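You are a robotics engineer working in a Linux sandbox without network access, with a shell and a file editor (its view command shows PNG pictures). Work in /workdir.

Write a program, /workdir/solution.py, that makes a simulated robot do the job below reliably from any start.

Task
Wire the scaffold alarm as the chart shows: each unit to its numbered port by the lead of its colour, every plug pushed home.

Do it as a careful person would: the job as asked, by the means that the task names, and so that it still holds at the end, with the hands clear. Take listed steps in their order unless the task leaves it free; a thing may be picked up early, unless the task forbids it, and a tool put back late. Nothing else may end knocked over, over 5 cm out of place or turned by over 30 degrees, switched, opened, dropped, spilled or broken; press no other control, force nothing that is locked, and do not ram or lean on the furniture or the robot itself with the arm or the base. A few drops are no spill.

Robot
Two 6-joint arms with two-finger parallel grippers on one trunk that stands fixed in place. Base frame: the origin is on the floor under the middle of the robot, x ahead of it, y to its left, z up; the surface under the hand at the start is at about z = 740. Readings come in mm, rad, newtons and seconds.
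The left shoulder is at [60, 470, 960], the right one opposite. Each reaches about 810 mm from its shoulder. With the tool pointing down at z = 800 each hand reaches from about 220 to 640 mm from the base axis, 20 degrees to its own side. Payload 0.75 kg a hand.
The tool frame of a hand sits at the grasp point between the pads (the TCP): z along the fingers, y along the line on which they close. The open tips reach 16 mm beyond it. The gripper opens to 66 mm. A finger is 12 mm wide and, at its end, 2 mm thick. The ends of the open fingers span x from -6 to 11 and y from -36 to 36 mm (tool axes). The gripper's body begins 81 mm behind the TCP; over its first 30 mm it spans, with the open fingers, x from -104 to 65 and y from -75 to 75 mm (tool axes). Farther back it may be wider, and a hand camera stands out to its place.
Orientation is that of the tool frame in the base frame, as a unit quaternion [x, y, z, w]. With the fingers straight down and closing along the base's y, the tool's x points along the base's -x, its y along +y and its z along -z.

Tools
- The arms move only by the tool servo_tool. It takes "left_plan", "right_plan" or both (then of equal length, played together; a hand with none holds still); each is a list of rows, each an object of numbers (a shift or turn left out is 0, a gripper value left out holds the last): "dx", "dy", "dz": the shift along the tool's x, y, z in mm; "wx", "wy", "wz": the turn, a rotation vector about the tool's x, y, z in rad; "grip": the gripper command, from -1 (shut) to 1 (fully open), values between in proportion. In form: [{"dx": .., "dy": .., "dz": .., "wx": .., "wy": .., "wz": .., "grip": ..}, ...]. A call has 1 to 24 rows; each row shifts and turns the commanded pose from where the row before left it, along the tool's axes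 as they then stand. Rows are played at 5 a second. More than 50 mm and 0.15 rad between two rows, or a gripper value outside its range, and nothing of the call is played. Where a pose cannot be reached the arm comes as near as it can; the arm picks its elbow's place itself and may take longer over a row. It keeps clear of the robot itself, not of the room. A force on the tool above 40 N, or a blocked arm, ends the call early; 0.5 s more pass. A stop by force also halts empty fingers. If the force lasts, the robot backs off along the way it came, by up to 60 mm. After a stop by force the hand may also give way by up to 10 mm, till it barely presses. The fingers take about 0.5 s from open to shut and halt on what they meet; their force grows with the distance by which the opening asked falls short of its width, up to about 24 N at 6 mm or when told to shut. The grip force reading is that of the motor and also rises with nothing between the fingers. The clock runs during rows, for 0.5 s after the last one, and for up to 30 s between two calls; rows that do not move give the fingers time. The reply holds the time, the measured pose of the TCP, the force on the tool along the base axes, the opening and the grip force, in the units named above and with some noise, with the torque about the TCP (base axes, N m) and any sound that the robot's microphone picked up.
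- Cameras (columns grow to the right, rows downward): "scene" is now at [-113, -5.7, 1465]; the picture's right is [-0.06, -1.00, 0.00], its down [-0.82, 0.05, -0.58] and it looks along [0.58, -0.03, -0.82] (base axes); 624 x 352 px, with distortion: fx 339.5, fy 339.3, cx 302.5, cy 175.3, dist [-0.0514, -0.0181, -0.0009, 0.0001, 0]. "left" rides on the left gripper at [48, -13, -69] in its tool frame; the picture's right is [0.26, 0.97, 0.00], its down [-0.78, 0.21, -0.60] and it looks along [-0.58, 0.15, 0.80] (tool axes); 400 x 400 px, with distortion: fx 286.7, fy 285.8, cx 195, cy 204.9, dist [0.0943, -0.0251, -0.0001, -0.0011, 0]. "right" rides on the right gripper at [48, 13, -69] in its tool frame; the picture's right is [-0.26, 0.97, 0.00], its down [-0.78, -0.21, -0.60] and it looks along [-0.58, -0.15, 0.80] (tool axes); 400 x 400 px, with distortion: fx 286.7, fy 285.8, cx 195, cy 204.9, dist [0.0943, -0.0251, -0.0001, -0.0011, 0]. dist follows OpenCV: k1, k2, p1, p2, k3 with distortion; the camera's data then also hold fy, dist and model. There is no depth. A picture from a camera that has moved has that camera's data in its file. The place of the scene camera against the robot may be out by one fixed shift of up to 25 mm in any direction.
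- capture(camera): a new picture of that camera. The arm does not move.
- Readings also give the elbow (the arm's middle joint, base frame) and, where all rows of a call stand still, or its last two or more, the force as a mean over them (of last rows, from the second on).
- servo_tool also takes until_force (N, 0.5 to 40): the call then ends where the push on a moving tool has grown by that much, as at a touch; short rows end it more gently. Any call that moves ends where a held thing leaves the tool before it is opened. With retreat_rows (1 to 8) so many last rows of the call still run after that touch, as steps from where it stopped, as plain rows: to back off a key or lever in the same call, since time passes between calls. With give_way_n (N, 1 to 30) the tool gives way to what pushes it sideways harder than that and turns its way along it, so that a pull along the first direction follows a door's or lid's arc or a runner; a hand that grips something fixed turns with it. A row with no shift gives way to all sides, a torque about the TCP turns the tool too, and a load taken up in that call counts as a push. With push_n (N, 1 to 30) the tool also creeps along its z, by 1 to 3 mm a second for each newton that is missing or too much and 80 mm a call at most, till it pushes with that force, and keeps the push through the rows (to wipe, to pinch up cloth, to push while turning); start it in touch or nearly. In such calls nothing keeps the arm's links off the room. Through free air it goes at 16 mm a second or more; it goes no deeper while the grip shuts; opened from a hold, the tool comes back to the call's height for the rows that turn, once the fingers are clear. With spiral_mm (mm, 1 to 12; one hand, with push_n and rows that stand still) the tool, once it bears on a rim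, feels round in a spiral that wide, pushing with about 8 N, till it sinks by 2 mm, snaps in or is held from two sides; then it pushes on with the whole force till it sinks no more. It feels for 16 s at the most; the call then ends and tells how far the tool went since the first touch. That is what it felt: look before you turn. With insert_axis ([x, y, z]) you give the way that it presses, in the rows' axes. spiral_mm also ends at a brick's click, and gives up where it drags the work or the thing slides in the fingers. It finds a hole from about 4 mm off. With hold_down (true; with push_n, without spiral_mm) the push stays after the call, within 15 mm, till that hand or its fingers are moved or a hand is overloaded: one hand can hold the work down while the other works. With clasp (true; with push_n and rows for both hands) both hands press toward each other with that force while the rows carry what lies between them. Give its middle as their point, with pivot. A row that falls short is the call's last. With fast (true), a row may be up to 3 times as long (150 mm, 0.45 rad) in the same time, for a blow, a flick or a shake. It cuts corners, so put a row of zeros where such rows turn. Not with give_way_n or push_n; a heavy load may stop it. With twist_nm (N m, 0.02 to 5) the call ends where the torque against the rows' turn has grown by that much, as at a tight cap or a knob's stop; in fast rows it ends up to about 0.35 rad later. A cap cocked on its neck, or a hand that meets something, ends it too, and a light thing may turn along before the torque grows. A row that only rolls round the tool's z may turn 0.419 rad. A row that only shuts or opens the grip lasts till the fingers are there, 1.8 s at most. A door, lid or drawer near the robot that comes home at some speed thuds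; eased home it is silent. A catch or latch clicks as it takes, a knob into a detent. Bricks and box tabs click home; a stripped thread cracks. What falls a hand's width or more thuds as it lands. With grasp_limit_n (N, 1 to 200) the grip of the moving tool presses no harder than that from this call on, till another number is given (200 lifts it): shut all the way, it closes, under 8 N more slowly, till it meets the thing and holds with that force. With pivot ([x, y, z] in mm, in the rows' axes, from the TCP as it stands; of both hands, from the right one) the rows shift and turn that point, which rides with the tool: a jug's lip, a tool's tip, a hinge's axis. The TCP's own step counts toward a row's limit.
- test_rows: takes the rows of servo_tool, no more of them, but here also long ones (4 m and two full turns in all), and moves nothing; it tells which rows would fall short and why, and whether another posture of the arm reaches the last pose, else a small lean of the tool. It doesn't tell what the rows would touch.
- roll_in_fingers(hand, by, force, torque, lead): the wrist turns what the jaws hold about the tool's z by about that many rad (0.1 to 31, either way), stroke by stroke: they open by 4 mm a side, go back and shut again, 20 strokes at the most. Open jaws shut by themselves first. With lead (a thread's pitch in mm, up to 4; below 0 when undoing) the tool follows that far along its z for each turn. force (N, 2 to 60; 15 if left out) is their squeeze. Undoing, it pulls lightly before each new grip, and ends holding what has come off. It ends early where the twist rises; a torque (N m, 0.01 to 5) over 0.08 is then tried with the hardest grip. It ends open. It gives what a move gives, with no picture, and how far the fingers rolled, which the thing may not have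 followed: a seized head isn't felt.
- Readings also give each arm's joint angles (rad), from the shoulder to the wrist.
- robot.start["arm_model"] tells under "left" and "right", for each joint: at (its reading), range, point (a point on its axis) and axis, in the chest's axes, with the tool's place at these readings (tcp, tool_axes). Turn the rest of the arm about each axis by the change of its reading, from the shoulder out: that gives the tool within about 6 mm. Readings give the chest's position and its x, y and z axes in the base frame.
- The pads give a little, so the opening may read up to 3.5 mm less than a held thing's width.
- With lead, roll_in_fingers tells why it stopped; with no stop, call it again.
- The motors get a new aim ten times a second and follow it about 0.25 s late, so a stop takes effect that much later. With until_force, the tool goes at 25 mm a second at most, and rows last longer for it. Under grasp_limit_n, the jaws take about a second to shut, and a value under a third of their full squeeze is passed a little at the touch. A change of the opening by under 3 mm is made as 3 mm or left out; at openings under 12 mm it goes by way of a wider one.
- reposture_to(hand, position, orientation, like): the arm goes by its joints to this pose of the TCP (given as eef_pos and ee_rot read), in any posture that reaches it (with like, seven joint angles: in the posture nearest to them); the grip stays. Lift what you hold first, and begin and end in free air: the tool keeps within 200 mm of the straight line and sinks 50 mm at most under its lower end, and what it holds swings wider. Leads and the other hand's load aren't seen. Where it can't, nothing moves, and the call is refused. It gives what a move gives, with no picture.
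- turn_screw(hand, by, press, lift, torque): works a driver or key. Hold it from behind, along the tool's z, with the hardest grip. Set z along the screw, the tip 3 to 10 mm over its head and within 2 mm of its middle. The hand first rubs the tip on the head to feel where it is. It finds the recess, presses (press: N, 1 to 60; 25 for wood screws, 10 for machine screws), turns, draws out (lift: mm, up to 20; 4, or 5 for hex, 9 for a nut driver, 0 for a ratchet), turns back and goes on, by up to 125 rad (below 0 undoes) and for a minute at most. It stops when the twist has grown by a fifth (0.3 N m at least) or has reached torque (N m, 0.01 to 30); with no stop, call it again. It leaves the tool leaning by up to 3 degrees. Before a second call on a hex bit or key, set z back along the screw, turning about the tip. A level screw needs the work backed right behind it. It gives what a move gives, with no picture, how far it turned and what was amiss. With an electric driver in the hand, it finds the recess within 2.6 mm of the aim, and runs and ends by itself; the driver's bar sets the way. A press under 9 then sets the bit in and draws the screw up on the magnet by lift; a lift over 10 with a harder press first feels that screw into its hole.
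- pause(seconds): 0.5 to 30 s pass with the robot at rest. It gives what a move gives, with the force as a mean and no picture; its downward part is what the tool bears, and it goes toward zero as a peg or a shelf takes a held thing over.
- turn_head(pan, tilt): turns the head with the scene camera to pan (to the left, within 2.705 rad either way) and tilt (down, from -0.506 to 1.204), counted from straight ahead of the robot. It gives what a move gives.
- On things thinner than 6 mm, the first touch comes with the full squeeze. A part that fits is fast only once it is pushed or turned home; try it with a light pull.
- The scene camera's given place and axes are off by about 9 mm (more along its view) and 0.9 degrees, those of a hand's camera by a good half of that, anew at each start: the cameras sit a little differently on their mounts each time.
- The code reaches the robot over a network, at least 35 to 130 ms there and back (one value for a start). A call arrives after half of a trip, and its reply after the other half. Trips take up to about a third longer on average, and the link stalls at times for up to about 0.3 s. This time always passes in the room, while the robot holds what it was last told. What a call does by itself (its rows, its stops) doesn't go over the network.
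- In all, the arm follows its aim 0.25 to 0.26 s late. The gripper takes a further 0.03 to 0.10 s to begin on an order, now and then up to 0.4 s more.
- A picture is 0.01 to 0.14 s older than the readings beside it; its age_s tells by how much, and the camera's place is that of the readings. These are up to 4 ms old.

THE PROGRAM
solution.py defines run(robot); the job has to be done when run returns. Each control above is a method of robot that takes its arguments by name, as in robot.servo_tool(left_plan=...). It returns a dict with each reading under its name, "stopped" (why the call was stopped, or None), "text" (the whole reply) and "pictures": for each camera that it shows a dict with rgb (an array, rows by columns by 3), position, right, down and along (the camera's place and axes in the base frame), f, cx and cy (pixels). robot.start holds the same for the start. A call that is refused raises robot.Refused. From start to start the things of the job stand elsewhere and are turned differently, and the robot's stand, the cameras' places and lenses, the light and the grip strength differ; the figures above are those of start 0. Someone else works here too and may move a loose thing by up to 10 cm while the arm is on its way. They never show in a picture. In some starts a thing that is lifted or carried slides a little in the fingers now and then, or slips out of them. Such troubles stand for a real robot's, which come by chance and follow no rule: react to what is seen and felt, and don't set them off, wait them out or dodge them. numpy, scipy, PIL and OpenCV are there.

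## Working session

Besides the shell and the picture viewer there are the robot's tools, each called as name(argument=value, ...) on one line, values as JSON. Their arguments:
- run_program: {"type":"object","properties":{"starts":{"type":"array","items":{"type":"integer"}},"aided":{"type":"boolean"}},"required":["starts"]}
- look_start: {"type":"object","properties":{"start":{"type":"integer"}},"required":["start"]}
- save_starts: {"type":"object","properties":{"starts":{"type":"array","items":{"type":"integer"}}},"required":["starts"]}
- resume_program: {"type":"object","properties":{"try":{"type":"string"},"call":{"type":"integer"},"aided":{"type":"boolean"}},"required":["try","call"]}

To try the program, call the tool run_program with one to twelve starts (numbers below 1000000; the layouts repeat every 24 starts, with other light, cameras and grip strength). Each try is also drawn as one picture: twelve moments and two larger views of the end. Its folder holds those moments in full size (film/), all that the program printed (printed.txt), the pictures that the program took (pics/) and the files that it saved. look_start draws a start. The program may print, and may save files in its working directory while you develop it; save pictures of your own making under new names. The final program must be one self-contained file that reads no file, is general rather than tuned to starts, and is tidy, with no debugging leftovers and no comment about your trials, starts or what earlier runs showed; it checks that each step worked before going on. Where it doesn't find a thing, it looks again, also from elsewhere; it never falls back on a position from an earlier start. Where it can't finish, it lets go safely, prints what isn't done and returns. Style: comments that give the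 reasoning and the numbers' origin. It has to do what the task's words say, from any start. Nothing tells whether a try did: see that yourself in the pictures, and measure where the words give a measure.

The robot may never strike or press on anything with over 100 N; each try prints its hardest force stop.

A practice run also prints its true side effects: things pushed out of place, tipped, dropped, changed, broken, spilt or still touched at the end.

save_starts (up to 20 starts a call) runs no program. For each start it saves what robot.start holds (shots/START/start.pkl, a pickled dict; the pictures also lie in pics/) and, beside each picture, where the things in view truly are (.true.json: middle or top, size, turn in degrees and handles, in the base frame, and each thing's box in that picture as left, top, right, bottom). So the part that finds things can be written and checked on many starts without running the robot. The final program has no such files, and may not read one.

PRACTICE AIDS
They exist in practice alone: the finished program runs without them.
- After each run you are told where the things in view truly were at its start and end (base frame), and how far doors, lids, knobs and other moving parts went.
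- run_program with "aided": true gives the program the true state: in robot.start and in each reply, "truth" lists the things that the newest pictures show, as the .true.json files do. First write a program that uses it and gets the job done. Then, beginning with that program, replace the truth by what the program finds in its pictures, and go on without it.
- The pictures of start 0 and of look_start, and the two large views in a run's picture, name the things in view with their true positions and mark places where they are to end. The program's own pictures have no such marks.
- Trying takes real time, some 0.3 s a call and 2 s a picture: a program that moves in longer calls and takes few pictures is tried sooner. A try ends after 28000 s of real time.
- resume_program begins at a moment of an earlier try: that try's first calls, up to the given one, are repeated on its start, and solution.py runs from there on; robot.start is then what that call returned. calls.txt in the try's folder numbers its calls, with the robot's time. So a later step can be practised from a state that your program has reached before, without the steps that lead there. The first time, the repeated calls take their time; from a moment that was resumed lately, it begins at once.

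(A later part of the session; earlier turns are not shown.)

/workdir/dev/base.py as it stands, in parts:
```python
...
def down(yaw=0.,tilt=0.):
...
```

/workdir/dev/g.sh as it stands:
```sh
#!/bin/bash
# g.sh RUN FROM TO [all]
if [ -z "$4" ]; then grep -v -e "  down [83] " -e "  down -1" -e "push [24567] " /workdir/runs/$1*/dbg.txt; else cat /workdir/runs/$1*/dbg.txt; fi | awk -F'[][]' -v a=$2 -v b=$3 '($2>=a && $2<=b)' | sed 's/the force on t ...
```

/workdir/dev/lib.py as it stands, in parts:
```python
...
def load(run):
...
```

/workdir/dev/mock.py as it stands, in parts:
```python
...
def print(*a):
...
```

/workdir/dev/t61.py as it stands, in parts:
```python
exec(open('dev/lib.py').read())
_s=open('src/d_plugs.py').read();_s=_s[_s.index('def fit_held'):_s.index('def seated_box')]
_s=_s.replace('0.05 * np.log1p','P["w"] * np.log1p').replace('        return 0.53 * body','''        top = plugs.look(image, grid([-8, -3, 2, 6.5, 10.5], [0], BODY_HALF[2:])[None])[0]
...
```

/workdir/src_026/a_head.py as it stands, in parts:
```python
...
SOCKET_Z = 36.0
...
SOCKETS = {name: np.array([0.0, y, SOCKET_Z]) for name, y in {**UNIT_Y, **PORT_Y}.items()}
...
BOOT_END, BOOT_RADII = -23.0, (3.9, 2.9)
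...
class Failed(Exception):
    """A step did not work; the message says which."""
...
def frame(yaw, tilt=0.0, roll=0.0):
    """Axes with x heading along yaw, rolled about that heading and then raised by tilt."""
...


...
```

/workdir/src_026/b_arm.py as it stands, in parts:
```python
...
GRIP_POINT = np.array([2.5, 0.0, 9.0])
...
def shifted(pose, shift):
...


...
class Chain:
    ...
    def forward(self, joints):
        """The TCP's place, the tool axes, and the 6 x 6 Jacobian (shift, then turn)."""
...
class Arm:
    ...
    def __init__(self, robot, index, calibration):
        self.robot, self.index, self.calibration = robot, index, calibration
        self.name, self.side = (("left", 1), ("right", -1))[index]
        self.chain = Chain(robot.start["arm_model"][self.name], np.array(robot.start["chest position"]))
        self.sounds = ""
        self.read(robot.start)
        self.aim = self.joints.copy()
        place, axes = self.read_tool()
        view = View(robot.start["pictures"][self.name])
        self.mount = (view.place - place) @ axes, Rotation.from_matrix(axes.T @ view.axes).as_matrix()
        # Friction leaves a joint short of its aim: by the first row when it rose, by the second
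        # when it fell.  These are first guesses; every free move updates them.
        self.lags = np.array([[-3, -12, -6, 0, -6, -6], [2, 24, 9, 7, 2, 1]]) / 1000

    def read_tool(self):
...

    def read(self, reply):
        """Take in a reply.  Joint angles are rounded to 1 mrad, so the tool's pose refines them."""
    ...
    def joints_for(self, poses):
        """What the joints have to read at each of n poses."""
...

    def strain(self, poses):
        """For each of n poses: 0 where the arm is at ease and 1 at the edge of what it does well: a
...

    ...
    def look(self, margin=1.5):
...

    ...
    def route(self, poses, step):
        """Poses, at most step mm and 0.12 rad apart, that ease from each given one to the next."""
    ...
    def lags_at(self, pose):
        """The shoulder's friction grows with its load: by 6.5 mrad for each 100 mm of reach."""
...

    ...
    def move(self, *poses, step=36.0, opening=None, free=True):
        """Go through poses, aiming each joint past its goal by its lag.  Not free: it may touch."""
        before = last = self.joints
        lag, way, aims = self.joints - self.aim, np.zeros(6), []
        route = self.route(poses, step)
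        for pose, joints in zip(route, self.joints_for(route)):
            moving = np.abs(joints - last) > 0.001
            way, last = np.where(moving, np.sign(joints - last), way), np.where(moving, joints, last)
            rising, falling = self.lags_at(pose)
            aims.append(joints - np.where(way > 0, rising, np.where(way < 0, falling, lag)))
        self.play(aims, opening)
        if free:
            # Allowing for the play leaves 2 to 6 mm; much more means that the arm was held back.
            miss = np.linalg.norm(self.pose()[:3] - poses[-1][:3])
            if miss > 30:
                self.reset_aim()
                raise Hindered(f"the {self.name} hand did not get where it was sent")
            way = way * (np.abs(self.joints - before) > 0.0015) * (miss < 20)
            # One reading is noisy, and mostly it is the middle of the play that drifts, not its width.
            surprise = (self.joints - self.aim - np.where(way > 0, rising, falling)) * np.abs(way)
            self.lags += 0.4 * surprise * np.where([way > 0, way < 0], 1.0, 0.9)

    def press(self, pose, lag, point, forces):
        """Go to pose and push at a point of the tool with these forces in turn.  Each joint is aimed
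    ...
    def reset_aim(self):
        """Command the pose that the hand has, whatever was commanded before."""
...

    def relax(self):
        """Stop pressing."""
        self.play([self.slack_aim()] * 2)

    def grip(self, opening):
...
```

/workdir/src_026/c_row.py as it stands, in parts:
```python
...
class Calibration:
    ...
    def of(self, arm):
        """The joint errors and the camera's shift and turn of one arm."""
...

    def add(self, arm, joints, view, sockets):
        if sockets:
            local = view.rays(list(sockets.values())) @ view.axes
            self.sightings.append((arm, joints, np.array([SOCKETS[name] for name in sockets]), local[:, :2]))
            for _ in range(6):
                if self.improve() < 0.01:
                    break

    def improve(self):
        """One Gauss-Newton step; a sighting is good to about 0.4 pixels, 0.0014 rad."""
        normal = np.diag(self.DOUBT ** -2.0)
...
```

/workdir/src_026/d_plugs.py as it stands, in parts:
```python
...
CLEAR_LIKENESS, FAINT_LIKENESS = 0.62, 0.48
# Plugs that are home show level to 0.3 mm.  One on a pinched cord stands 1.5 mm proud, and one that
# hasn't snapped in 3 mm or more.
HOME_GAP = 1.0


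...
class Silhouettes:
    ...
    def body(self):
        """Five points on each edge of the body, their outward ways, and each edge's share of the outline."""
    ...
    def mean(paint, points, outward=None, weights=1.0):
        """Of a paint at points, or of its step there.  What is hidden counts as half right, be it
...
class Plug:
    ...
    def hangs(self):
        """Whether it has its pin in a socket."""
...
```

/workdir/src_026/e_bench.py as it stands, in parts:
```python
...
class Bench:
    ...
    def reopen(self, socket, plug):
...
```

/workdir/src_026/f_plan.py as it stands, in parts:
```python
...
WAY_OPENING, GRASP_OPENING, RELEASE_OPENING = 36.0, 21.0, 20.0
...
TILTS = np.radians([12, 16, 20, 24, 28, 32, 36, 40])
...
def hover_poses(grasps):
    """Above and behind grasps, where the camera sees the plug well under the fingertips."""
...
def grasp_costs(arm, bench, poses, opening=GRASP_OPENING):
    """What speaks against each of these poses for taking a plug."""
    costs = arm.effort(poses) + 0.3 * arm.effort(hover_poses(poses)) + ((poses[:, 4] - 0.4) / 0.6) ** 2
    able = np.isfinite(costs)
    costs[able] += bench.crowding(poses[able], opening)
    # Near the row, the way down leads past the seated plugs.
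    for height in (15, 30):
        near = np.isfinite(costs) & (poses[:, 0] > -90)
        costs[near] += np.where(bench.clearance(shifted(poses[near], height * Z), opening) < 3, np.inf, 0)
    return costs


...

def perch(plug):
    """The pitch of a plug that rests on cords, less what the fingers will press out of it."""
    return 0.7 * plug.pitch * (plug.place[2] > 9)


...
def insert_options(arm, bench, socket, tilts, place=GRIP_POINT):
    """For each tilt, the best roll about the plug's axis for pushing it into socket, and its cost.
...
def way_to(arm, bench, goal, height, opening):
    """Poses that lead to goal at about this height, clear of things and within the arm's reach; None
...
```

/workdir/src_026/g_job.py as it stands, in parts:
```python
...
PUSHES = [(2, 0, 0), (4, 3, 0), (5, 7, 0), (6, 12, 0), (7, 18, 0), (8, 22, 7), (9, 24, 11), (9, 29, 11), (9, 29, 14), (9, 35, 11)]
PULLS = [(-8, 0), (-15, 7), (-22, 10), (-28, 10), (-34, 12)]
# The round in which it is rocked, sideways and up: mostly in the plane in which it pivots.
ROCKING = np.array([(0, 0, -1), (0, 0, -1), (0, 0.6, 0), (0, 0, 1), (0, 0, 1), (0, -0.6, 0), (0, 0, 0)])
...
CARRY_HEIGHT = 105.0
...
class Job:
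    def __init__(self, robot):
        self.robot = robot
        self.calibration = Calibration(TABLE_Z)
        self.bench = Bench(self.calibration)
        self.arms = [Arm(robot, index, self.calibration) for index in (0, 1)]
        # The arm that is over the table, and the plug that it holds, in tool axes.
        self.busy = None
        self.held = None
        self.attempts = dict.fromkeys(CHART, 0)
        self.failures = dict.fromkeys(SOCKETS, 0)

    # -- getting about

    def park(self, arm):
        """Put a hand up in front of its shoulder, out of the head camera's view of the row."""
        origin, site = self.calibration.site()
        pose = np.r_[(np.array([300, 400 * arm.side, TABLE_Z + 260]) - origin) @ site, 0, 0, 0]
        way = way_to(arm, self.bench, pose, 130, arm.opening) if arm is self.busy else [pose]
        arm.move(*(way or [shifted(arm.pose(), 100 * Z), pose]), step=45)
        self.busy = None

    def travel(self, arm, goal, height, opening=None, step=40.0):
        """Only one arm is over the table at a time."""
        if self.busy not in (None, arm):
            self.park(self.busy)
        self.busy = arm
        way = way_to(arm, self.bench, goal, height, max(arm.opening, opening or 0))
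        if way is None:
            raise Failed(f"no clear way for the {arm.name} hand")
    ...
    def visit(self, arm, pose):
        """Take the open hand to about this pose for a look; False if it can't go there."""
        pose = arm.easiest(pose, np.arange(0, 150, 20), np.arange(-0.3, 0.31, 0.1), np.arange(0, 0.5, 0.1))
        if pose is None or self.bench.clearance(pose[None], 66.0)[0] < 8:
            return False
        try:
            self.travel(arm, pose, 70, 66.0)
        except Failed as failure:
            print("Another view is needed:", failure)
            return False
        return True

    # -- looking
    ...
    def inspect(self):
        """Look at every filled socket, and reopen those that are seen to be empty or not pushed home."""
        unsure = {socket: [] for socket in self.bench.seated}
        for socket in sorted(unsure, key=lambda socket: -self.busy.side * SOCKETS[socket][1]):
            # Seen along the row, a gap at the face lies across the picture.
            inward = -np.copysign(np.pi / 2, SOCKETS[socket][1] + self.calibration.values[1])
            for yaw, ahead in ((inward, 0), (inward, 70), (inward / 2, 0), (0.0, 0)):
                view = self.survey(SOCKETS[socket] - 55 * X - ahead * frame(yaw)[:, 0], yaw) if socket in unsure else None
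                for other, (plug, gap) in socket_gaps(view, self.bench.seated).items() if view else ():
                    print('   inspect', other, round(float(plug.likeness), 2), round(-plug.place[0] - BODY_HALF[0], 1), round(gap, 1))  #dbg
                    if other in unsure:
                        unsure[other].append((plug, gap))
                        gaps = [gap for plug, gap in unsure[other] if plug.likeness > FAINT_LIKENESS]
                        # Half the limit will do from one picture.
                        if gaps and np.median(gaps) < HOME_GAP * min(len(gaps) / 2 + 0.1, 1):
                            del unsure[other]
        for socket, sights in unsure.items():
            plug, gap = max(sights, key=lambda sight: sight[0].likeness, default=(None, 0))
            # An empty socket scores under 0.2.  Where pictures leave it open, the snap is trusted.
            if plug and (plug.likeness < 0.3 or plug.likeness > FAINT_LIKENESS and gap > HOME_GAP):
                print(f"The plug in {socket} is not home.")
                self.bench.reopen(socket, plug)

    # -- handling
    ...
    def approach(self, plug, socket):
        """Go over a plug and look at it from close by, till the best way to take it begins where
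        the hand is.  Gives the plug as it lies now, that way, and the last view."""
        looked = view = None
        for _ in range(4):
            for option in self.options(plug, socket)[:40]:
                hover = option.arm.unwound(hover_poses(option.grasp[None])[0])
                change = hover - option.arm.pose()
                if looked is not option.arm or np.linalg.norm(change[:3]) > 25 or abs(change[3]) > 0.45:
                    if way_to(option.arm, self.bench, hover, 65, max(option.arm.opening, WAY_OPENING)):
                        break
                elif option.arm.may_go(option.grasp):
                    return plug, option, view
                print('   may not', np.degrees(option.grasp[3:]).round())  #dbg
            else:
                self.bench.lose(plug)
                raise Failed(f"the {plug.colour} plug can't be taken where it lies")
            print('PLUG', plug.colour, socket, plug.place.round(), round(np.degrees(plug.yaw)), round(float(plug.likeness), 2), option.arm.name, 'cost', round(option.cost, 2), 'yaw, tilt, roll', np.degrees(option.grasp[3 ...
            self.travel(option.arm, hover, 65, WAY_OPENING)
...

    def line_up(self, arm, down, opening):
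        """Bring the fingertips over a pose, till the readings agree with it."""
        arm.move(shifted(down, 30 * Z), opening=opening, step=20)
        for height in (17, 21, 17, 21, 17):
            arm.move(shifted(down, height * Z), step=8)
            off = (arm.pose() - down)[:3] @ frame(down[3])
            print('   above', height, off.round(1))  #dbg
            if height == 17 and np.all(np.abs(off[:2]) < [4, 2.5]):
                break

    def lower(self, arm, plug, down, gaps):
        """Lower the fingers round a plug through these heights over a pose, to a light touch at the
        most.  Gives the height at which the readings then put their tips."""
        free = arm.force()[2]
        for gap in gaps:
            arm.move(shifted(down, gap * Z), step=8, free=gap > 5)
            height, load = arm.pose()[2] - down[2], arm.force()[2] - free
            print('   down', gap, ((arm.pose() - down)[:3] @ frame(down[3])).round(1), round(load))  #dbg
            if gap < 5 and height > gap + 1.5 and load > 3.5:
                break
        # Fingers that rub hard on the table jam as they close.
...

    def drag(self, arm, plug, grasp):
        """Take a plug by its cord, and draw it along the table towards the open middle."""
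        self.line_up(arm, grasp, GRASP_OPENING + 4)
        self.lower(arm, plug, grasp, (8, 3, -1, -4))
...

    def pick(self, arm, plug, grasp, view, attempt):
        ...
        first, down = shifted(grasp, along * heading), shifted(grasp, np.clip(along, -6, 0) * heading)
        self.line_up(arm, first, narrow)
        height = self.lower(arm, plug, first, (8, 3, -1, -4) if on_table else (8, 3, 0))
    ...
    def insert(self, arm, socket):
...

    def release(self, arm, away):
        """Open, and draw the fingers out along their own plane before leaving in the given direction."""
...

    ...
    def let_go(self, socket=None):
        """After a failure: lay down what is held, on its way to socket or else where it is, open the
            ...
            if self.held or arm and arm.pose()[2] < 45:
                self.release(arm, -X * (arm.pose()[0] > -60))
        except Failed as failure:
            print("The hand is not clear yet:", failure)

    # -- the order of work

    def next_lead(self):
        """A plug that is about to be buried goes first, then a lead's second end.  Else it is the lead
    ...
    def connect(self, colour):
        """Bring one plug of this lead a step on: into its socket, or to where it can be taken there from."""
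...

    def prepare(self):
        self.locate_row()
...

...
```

```bash
cd /workdir && python3 - <<'E'
exec(open('dev/lib.py').read())
L=load('026_start742')
class R: start=L['start']
job=Job(R); job.calibration.values=L['views'][-1]['cal']; arm=job.arms[0]
print(arm.chain.range, job.calibration.of(arm)[0])
for t,r in ((28,27),(24,-42),(28,-36),(28,-28),(28,-20),(28,-10),(28,0),(40,-28),(20,-36),(16,-36)):
    p=np.r_[-18,255,37,0,np.radians([t,r])]
    P=np.array([p,shifted(p,30*Z),hover_poses(p[None])[0]])
    print(t,r,arm.joints_for(P)[:,2:].round(2).tolist(),arm.strain(P))
for c in (665,667,675,676):
    print(c,[l[:300] for l in L['calls'][c-1][2]['text'].split('\n') if not l.startswith(('left_e','left_c','left_f','left_g','right','chest','head'))])
E
dev/g.sh 026_start736 739 752 | cut -c1-100;  dev/g.sh 026_start727 545 552 | cut -c1-100; dev/g.sh 024_start482 726 733 | cut -c1-100
```

```text
[[-3.05  3.05]
 [-1.82  1.22]
 [ 0.03  3.11]
 [-3.05  3.05]
 [-1.83  2.2 ]
 [-3.05  3.05]] [-0.03  0.    0.01  0.06  0.02  0.03]
28 27 [[2.16, -1.22, 0.7, 1.48], [2.16, -1.14, 0.73, 1.36], [2.21, -1.08, 0.77, 1.32]] [0.01 0.   0.  ]
24 -42 [[2.35, 1.74, 0.68, -1.61], [2.36, 1.62, 0.66, -1.46], [2.43, 1.57, 0.66, -1.38]] [0.04 0.08 0.09]
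28 -36 [[2.4, 1.96, 0.58, -1.78], [2.41, 1.8, 0.54, -1.6], [2.48, 1.72, 0.52, -1.5]] [0.29 0.39 0.42]
28 -28 [[2.4, 2.02, 0.41, -1.82], [2.41, 1.79, 0.37, -1.57], [2.47, 1.66, 0.35, -1.42]] [0.69 0.8  0.83]
28 -20 [[2.39, 2.14, 0.24, -1.92], [2.39, 1.72, 0.19, -1.48], [2.45, 1.45, 0.18, -1.19]] [1.1  1.21 1.24]
28 -10 [[2.37, 2.98, 0.05, -2.73], [2.36, 0.1, 0.02, 0.15], [2.41, -0.1, 0.08, 0.37]] [1.55 1.62 1.48]
28 0 [[2.32, -1.5, 0.17, 1.76], [2.32, -1.03, 0.21, 1.29], [2.37, -0.87, 0.26, 1.14]] [1.27 1.17 1.06]
40 -28 [[2.52, 2.66, 0.62, -2.38], [2.53, 2.58, 0.52, -2.28], [2.6, 2.55, 0.46, -2.23]] [0.18 0.43 0.57]
20 -36 [[2.31, 1.54, 0.56, -1.4], [2.31, 1.39, 0.57, -1.23], [2.38, 1.32, 0.58, -1.14]] [0.32 0.31 0.3 ]
16 -36 [[2.26, 1.35, 0.59, -1.23], [2.26, 1.22, 0.61, -1.07], [2.32, 1.17, 0.62, -1.0]] [0.26 0.21 0.18]
665 ['t: 1110.7', 'left_joint angles: [0.7, 0.286, 0.0, 2.196, -1.059, 0.789, 1.306]', "left joints allow a turn about the tool's z of: [4.363, -1.745]", 'stops so far: 2, the hardest at 45 N']
667 ["left hand would fall short: row 2 (row 2: the arm can't take that pose from this posture; short by 33.0 mm and 0.454 rad; another posture of the arm reaches the last pose)"]
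675 ["left hand would fall short: row 1 (row 1: the arm can't take that pose from this posture; short by 26.0 mm and 0.314 rad; another posture of the arm reaches the last pose)"]
676 ['every row is in reach']
[740]    seen [-16.6  18.1  36.1] 0 0.89 [0.01 0.55 0.83]
[741]    landing -3 21.0
[743]    above 17 [ 1.  -0.2 16. ]
[746]    down 0 [-0.4  0.6  2.2] 0
[747]    width 12.0 F [-6. -6.  5.]
[748]    work -8 0 [ 5.1 18.  36.5] [21. 14. -1.]  
[749]    work -15 7 [-25.6  40.5  32. ] [ 6.  8. -1.] pop 
[546]    down 0 [-0.   0.4 -0. ] 1
[547]    width 12.0 F [2. 2. 6.]
[548]    work -8 0 [   8.1 -125.6   35.8] [17.  8. -0.]  
[549]    work -15 7 [   6.3 -125.7   35.8] [21.  4. -0.]  
[550]    work -22 10 [ -23.2 -110.    23.2] [1. 1. 0.] pop 
[728]    down 0 [ 0.4 -0.5  0.5] 0
[729]    width 12.1 F [-0.  1.  6.]
[730]    work -8 0 [  5.5 255.9  36.6] [18. -5. -2.]  
[731]    work -15 7 [-11.7 246.5  33. ] [ 3. -3.  0.] pop 
```

```bash
cd /workdir && python3 - <<'E'
def sub(f,a,b):
    s=open('src/'+f).read()
    assert s.count(a)==1,(f,a,s.count(a))
    open('src/'+f,'w').write(s.replace(a,b))
f='b_arm.py'
sub(f,'''        self.sounds = ""
''','''        self.sounds, self.astray = "", False
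''')
sub(f,'''        route = self.route(poses, step)
        for pose, joints in zip(route, self.joints_for(route)):
''','''        route = self.route(poses, step)
        goals = self.joints_for(route)
        if np.abs(np.diff(np.vstack([before, goals]), axis=0)).max() > 1.2:
            self.astray = True
            raise Failed(f"the {self.name} wrist would have to flip over")
        for pose, joints in zip(route, goals):
''')
sub(f,'''            if miss > 30:
                self.reset_aim()
''','''            if miss > 30:
                self.astray = True
                self.reset_aim()
''')
sub(f,'''    def relax(self):''','''    def start_over(self, pose):
        """Lift the hand by 100 mm and go to pose by the joints, from whatever posture the arm has."""
        self.reset_aim()
        up = dict(zip(("dx", "dy", "dz"), (25 * self.read_tool()[1][2]).tolist()))
        self.read(self.robot.servo_tool(**{self.name + "_plan": [up] * 4}))
        joints = self.joints_for(pose[None])[0]
        place, axes, _ = self.chain.forward(joints)
        try:
            self.read(self.robot.reposture_to(hand=self.name, position=place.tolist(), like=np.insert(joints, 2, 0).tolist(),
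                                              orientation=Rotation.from_matrix(axes).as_quat().tolist()))
        except self.robot.Refused as refusal:
            self.reset_aim()
            raise Failed(f"the {self.name} arm can't get back into its posture: {refusal}")
        self.aim, self.astray = joints, False

    def relax(self):''')

f='f_plan.py'
sub(f,'''    # Near the row, the way down leads past the seated plugs.
    for height in (15, 30):
        near = np.isfinite(costs) & (poses[:, 0] > -90)
''','''    # Near the row, the way down to the table leads past the seated plugs.
    for height in (15, 30):
        near = np.isfinite(costs) & (poses[:, 0] > -90) & (poses[:, 2] < SOCKET_Z - 10)
''')
sub(f,'''def perch(plug):''','''def descent_axes(plug, pose):
    """Axes whose z a hand comes down along: straight down to the table, but in the fingers' own plane
    round a hanging plug."""
    return frame(pose[3], 0.0, pose[5] * plug.hangs())


def perch(plug):''')

f='g_job.py'
sub(f,'''        way = way_to(arm, self.bench, pose, 130, arm.opening) if arm is self.busy else [pose]
        arm.move(*(way or [shifted(arm.pose(), 100 * Z), pose]), step=45)
        self.busy = None
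''','''        way = way_to(arm, self.bench, pose, 130, arm.opening) if arm is self.busy else [pose]
        try:
            if way and not arm.astray:
                arm.move(*way, step=45)
        except Failed as failure:
            print("Going by the joints instead:", failure)
            way = None
        if arm.astray or not way:
            arm.start_over(pose)
        self.busy = None
''')
sub(f,'''            print("Another view is needed:", failure)
            return False
''','''            print("Another view is needed:", failure)
            self.let_go()
            return False
''')
sub(f,'''        """Look at every filled socket, and reopen those that are seen to be empty or not pushed home."""
        unsure = {socket: [] for socket in self.bench.seated}
        for socket in sorted(unsure, key=lambda socket: -self.busy.side * SOCKETS[socket][1]):''','''        """Look at every filled socket.  Gives the best sight and the gap of each plug that isn't seen to be home."""
        unsure, side = {socket: [] for socket in self.bench.seated}, self.busy.side if self.busy else 1
        for socket in sorted(unsure, key=lambda socket: -side * SOCKETS[socket][1]):''')
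sub(f,'''        for socket, sights in unsure.items():
            plug, gap = max(sights, key=lambda sight: sight[0].likeness, default=(None, 0))
            # An empty socket scores under 0.2.  Where pictures leave it open, the snap is trusted.
            if plug and (plug.likeness < 0.3 or plug.likeness > FAINT_LIKENESS and gap > HOME_GAP):
                print(f"The plug in {socket} is not home.")
                self.bench.reopen(socket, plug)
''','''        return {socket: max(sights, key=lambda sight: sight[0].likeness) for socket, sights in unsure.items() if sights}
''')
sub(f,'''np.linalg.norm(change[:3]) > 25 or abs(change[3]) > 0.45:''','''np.linalg.norm(change[:3]) > 25 or np.any(np.abs(change[3:]) > [0.45, 0.3, 0.3]):''')
sub(f,'''    def line_up(self, arm, down, opening):
        """Bring the fingertips over a pose, till the readings agree with it."""
        arm.move(shifted(down, 30 * Z), opening=opening, step=20)
        for height in (17, 21, 17, 21, 17):
            arm.move(shifted(down, height * Z), step=8)
            off = (arm.pose() - down)[:3] @ frame(down[3])
''','''    def line_up(self, arm, plug, down, opening):
        """Bring the fingertips over a pose at a plug, till the readings agree with it."""
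        axes = descent_axes(plug, down)
        arm.move(shifted(down, 30 * axes[:, 2]), opening=opening, step=20)
        for height in (17, 21, 17, 21, 17):
            arm.move(shifted(down, height * axes[:, 2]), step=8)
            off = (arm.pose() - down)[:3] @ axes
''')
sub(f,'''        free = arm.force()[2]
        for gap in gaps:
            arm.move(shifted(down, gap * Z), step=8, free=gap > 5)
            height, load = arm.pose()[2] - down[2], arm.force()[2] - free
''','''        free, up = arm.force()[2], descent_axes(plug, down)[:, 2]
        for gap in gaps:
            arm.move(shifted(down, gap * up), step=8, free=gap > 5)
            height, load = (arm.pose() - down)[:3] @ up, arm.force()[2] - free
''')
sub(f,'self.line_up(arm, grasp, GRASP_OPENING + 4)','self.line_up(arm, plug, grasp, GRASP_OPENING + 4)')
sub(f,'self.line_up(arm, first, narrow)','self.line_up(arm, plug, first, narrow)')
sub(f,'''    def release(self, arm, away):''','''    def press_home(self, plug, socket):
        """Push a plug that stands proud farther in.  The fingers take its boot, which is round however
        the plug is rolled; at a tilt of 21 degrees their front edges lie flat against its body."""
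        choices = [(cost + abs(tilt - 0.37), arm, tilt, roll) for arm in self.arms
                   for tilt, roll, cost in zip(TILTS, *insert_options(arm, self.bench, socket, TILTS))]
        cost, arm, *angles = min(choices, key=lambda choice: choice[0])
        if not np.isfinite(cost):
            raise Failed(f"no hand gets at {socket}")
        pose = np.r_[plug.place + (BOOT_END - 1) * plug.axes[:, 0], 0.0, angles]
        self.travel(arm, hover_poses(pose[None])[0], CARRY_HEIGHT, GRASP_OPENING)
        self.line_up(arm, plug, pose, GRASP_OPENING)
        self.lower(arm, plug, pose, (8, 3, 0))
        arm.grip(0.0)
        print('   boot', socket, arm.name, np.degrees(angles).round(), arm.opening); arm.look()  #dbg
        if arm.opening < 3:
            raise Failed(f"the fingers missed the plug in {socket}")
        pose = arm.pose()
        lag = arm.lags_at(pose).mean(0)
        for force, rocking in PRESSES:
            arm.press(shifted(pose, 2 * X), lag, GRIP_POINT, force * X + rocking * ROCKING @ frame(0.0, 0.0, pose[5]).T)
            print('   press', force, (arm.pose() - pose)[:3].round(1), arm.force().round(), arm.sounds)  #dbg
        arm.relax()
        print('   relaxed', (arm.pose() - pose)[:3].round(1), arm.force().round(), arm.sounds)  #dbg
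        self.release(arm, -X)

    def release(self, arm, away):''')
sub(f,'''PULLS = [''','''PRESSES = [(10, 0), (18, 7), (22, 7)]
PULLS = [''')
sub(f,'''                self.release(arm, -X * (arm.pose()[0] > -60))
        except Failed as failure:
            print("The hand is not clear yet:", failure)
''','''                self.release(arm, -X * (arm.pose()[0] > -60))
        except Failed as failure:
            print("The hand is not clear yet:", failure)
        if arm and arm.astray:
            self.park(arm)
''')
sub(f,'''    def prepare(self):''','''    def mend(self, socket, plug, gap):
        """Deal with what was seen at a filled socket; False if all is well there.  A tug on its cord
        can draw a plug out by 2 mm while it stays latched, so it is pressed first.  One that stands
        proud even then has something under it, and is taken out again."""
        # An empty socket scores under 0.2.  Where pictures leave it open, the snap is trusted.
        empty, plain = plug.likeness < 0.3, plug.likeness > FAINT_LIKENESS
        if plain and gap > HOME_GAP and socket not in self.pressed:
            self.pressed.add(socket)
            try:
                self.press_home(plug, socket)
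            except Failed as failure:
                print(f"Pressing the plug in {socket} ended early:", failure)
                self.let_go()
        elif empty or plain and gap > PROUD_GAP:
            print(f"The plug in {socket} is not home.")
            self.bench.reopen(socket, plug)
            self.pressed.discard(socket)
        else:
            return False
        return True

    def prepare(self):''')
sub(f,'''        for _ in range(4):
            while colour := self.next_lead():
                self.connect(colour)
            self.inspect()
            if not self.next_lead():
                break
''','''        for _ in range(6):
            while colour := self.next_lead():
                self.connect(colour)
            if not any([self.mend(socket, *sight) for socket, sight in self.inspect().items()]):
                break
''')
sub(f,'''        self.failures = dict.fromkeys(SOCKETS, 0)
''','''        self.failures = dict.fromkeys(SOCKETS, 0)
        self.pressed = set()
''')
sub('d_plugs.py','''# Plugs that are home show level to 0.3 mm.  One on a pinched cord stands 1.5 mm proud, and one that
# hasn't snapped in 3 mm or more.
HOME_GAP = 1.0
''','''# Plugs that are home show level to 0.5 mm.  One on a pinched cord stands 2 mm proud, and one that
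# hasn't snapped in 3 mm or more.
HOME_GAP, PROUD_GAP = 1.0, 1.6
''')
E
./build.sh dev
python3 dev/snap.py 026_start741 746 "
for s in ('BATTERY','SIREN','port 4'):
    c=[c for c in CHART if s in CHART[c]][0]
    job.press_home(Plug(c,SOCKETS[s]-14*X,np.eye(3)),s)
print('Result',{k:(round(float(p.likeness),2),round(g,1)) for k,(p,g) in job.inspect().items()})
a=job.busy;a.astray=True;job.let_go()
print('Parked',a.pose())
job.visit(a,a.mirrored(SWEEP_POSES[0]))
print('Visited',a.pose())
raise Failed('end')" 2>&1 | tail -2; tail -3 runs/026_start741/calls.txt
```

```text
2069 solution.py
[507] Trying again: the black plug is stuck
[746] cpu 121 pics 100
745 1131.6 s servo_tool
746 1131.6 s capture
747 1137.1 s servo_tool
```

```bash
cd /workdir; ls; wc -l src/*.py solution.py
```

```text
__pycache__
build.sh
dev
m1.png
m2.png
mask_left.png
mask_right.png
pics
runs
shots
solution.py
src
src_016
src_021
src_024
src_026
start0
   193 src/a_head.py
   304 src/b_arm.py
   201 src/c_row.py
   329 src/d_plugs.py
   156 src/e_bench.py
   203 src/f_plan.py
   643 src/g_job.py
  2090 solution.py
  4119 total
```

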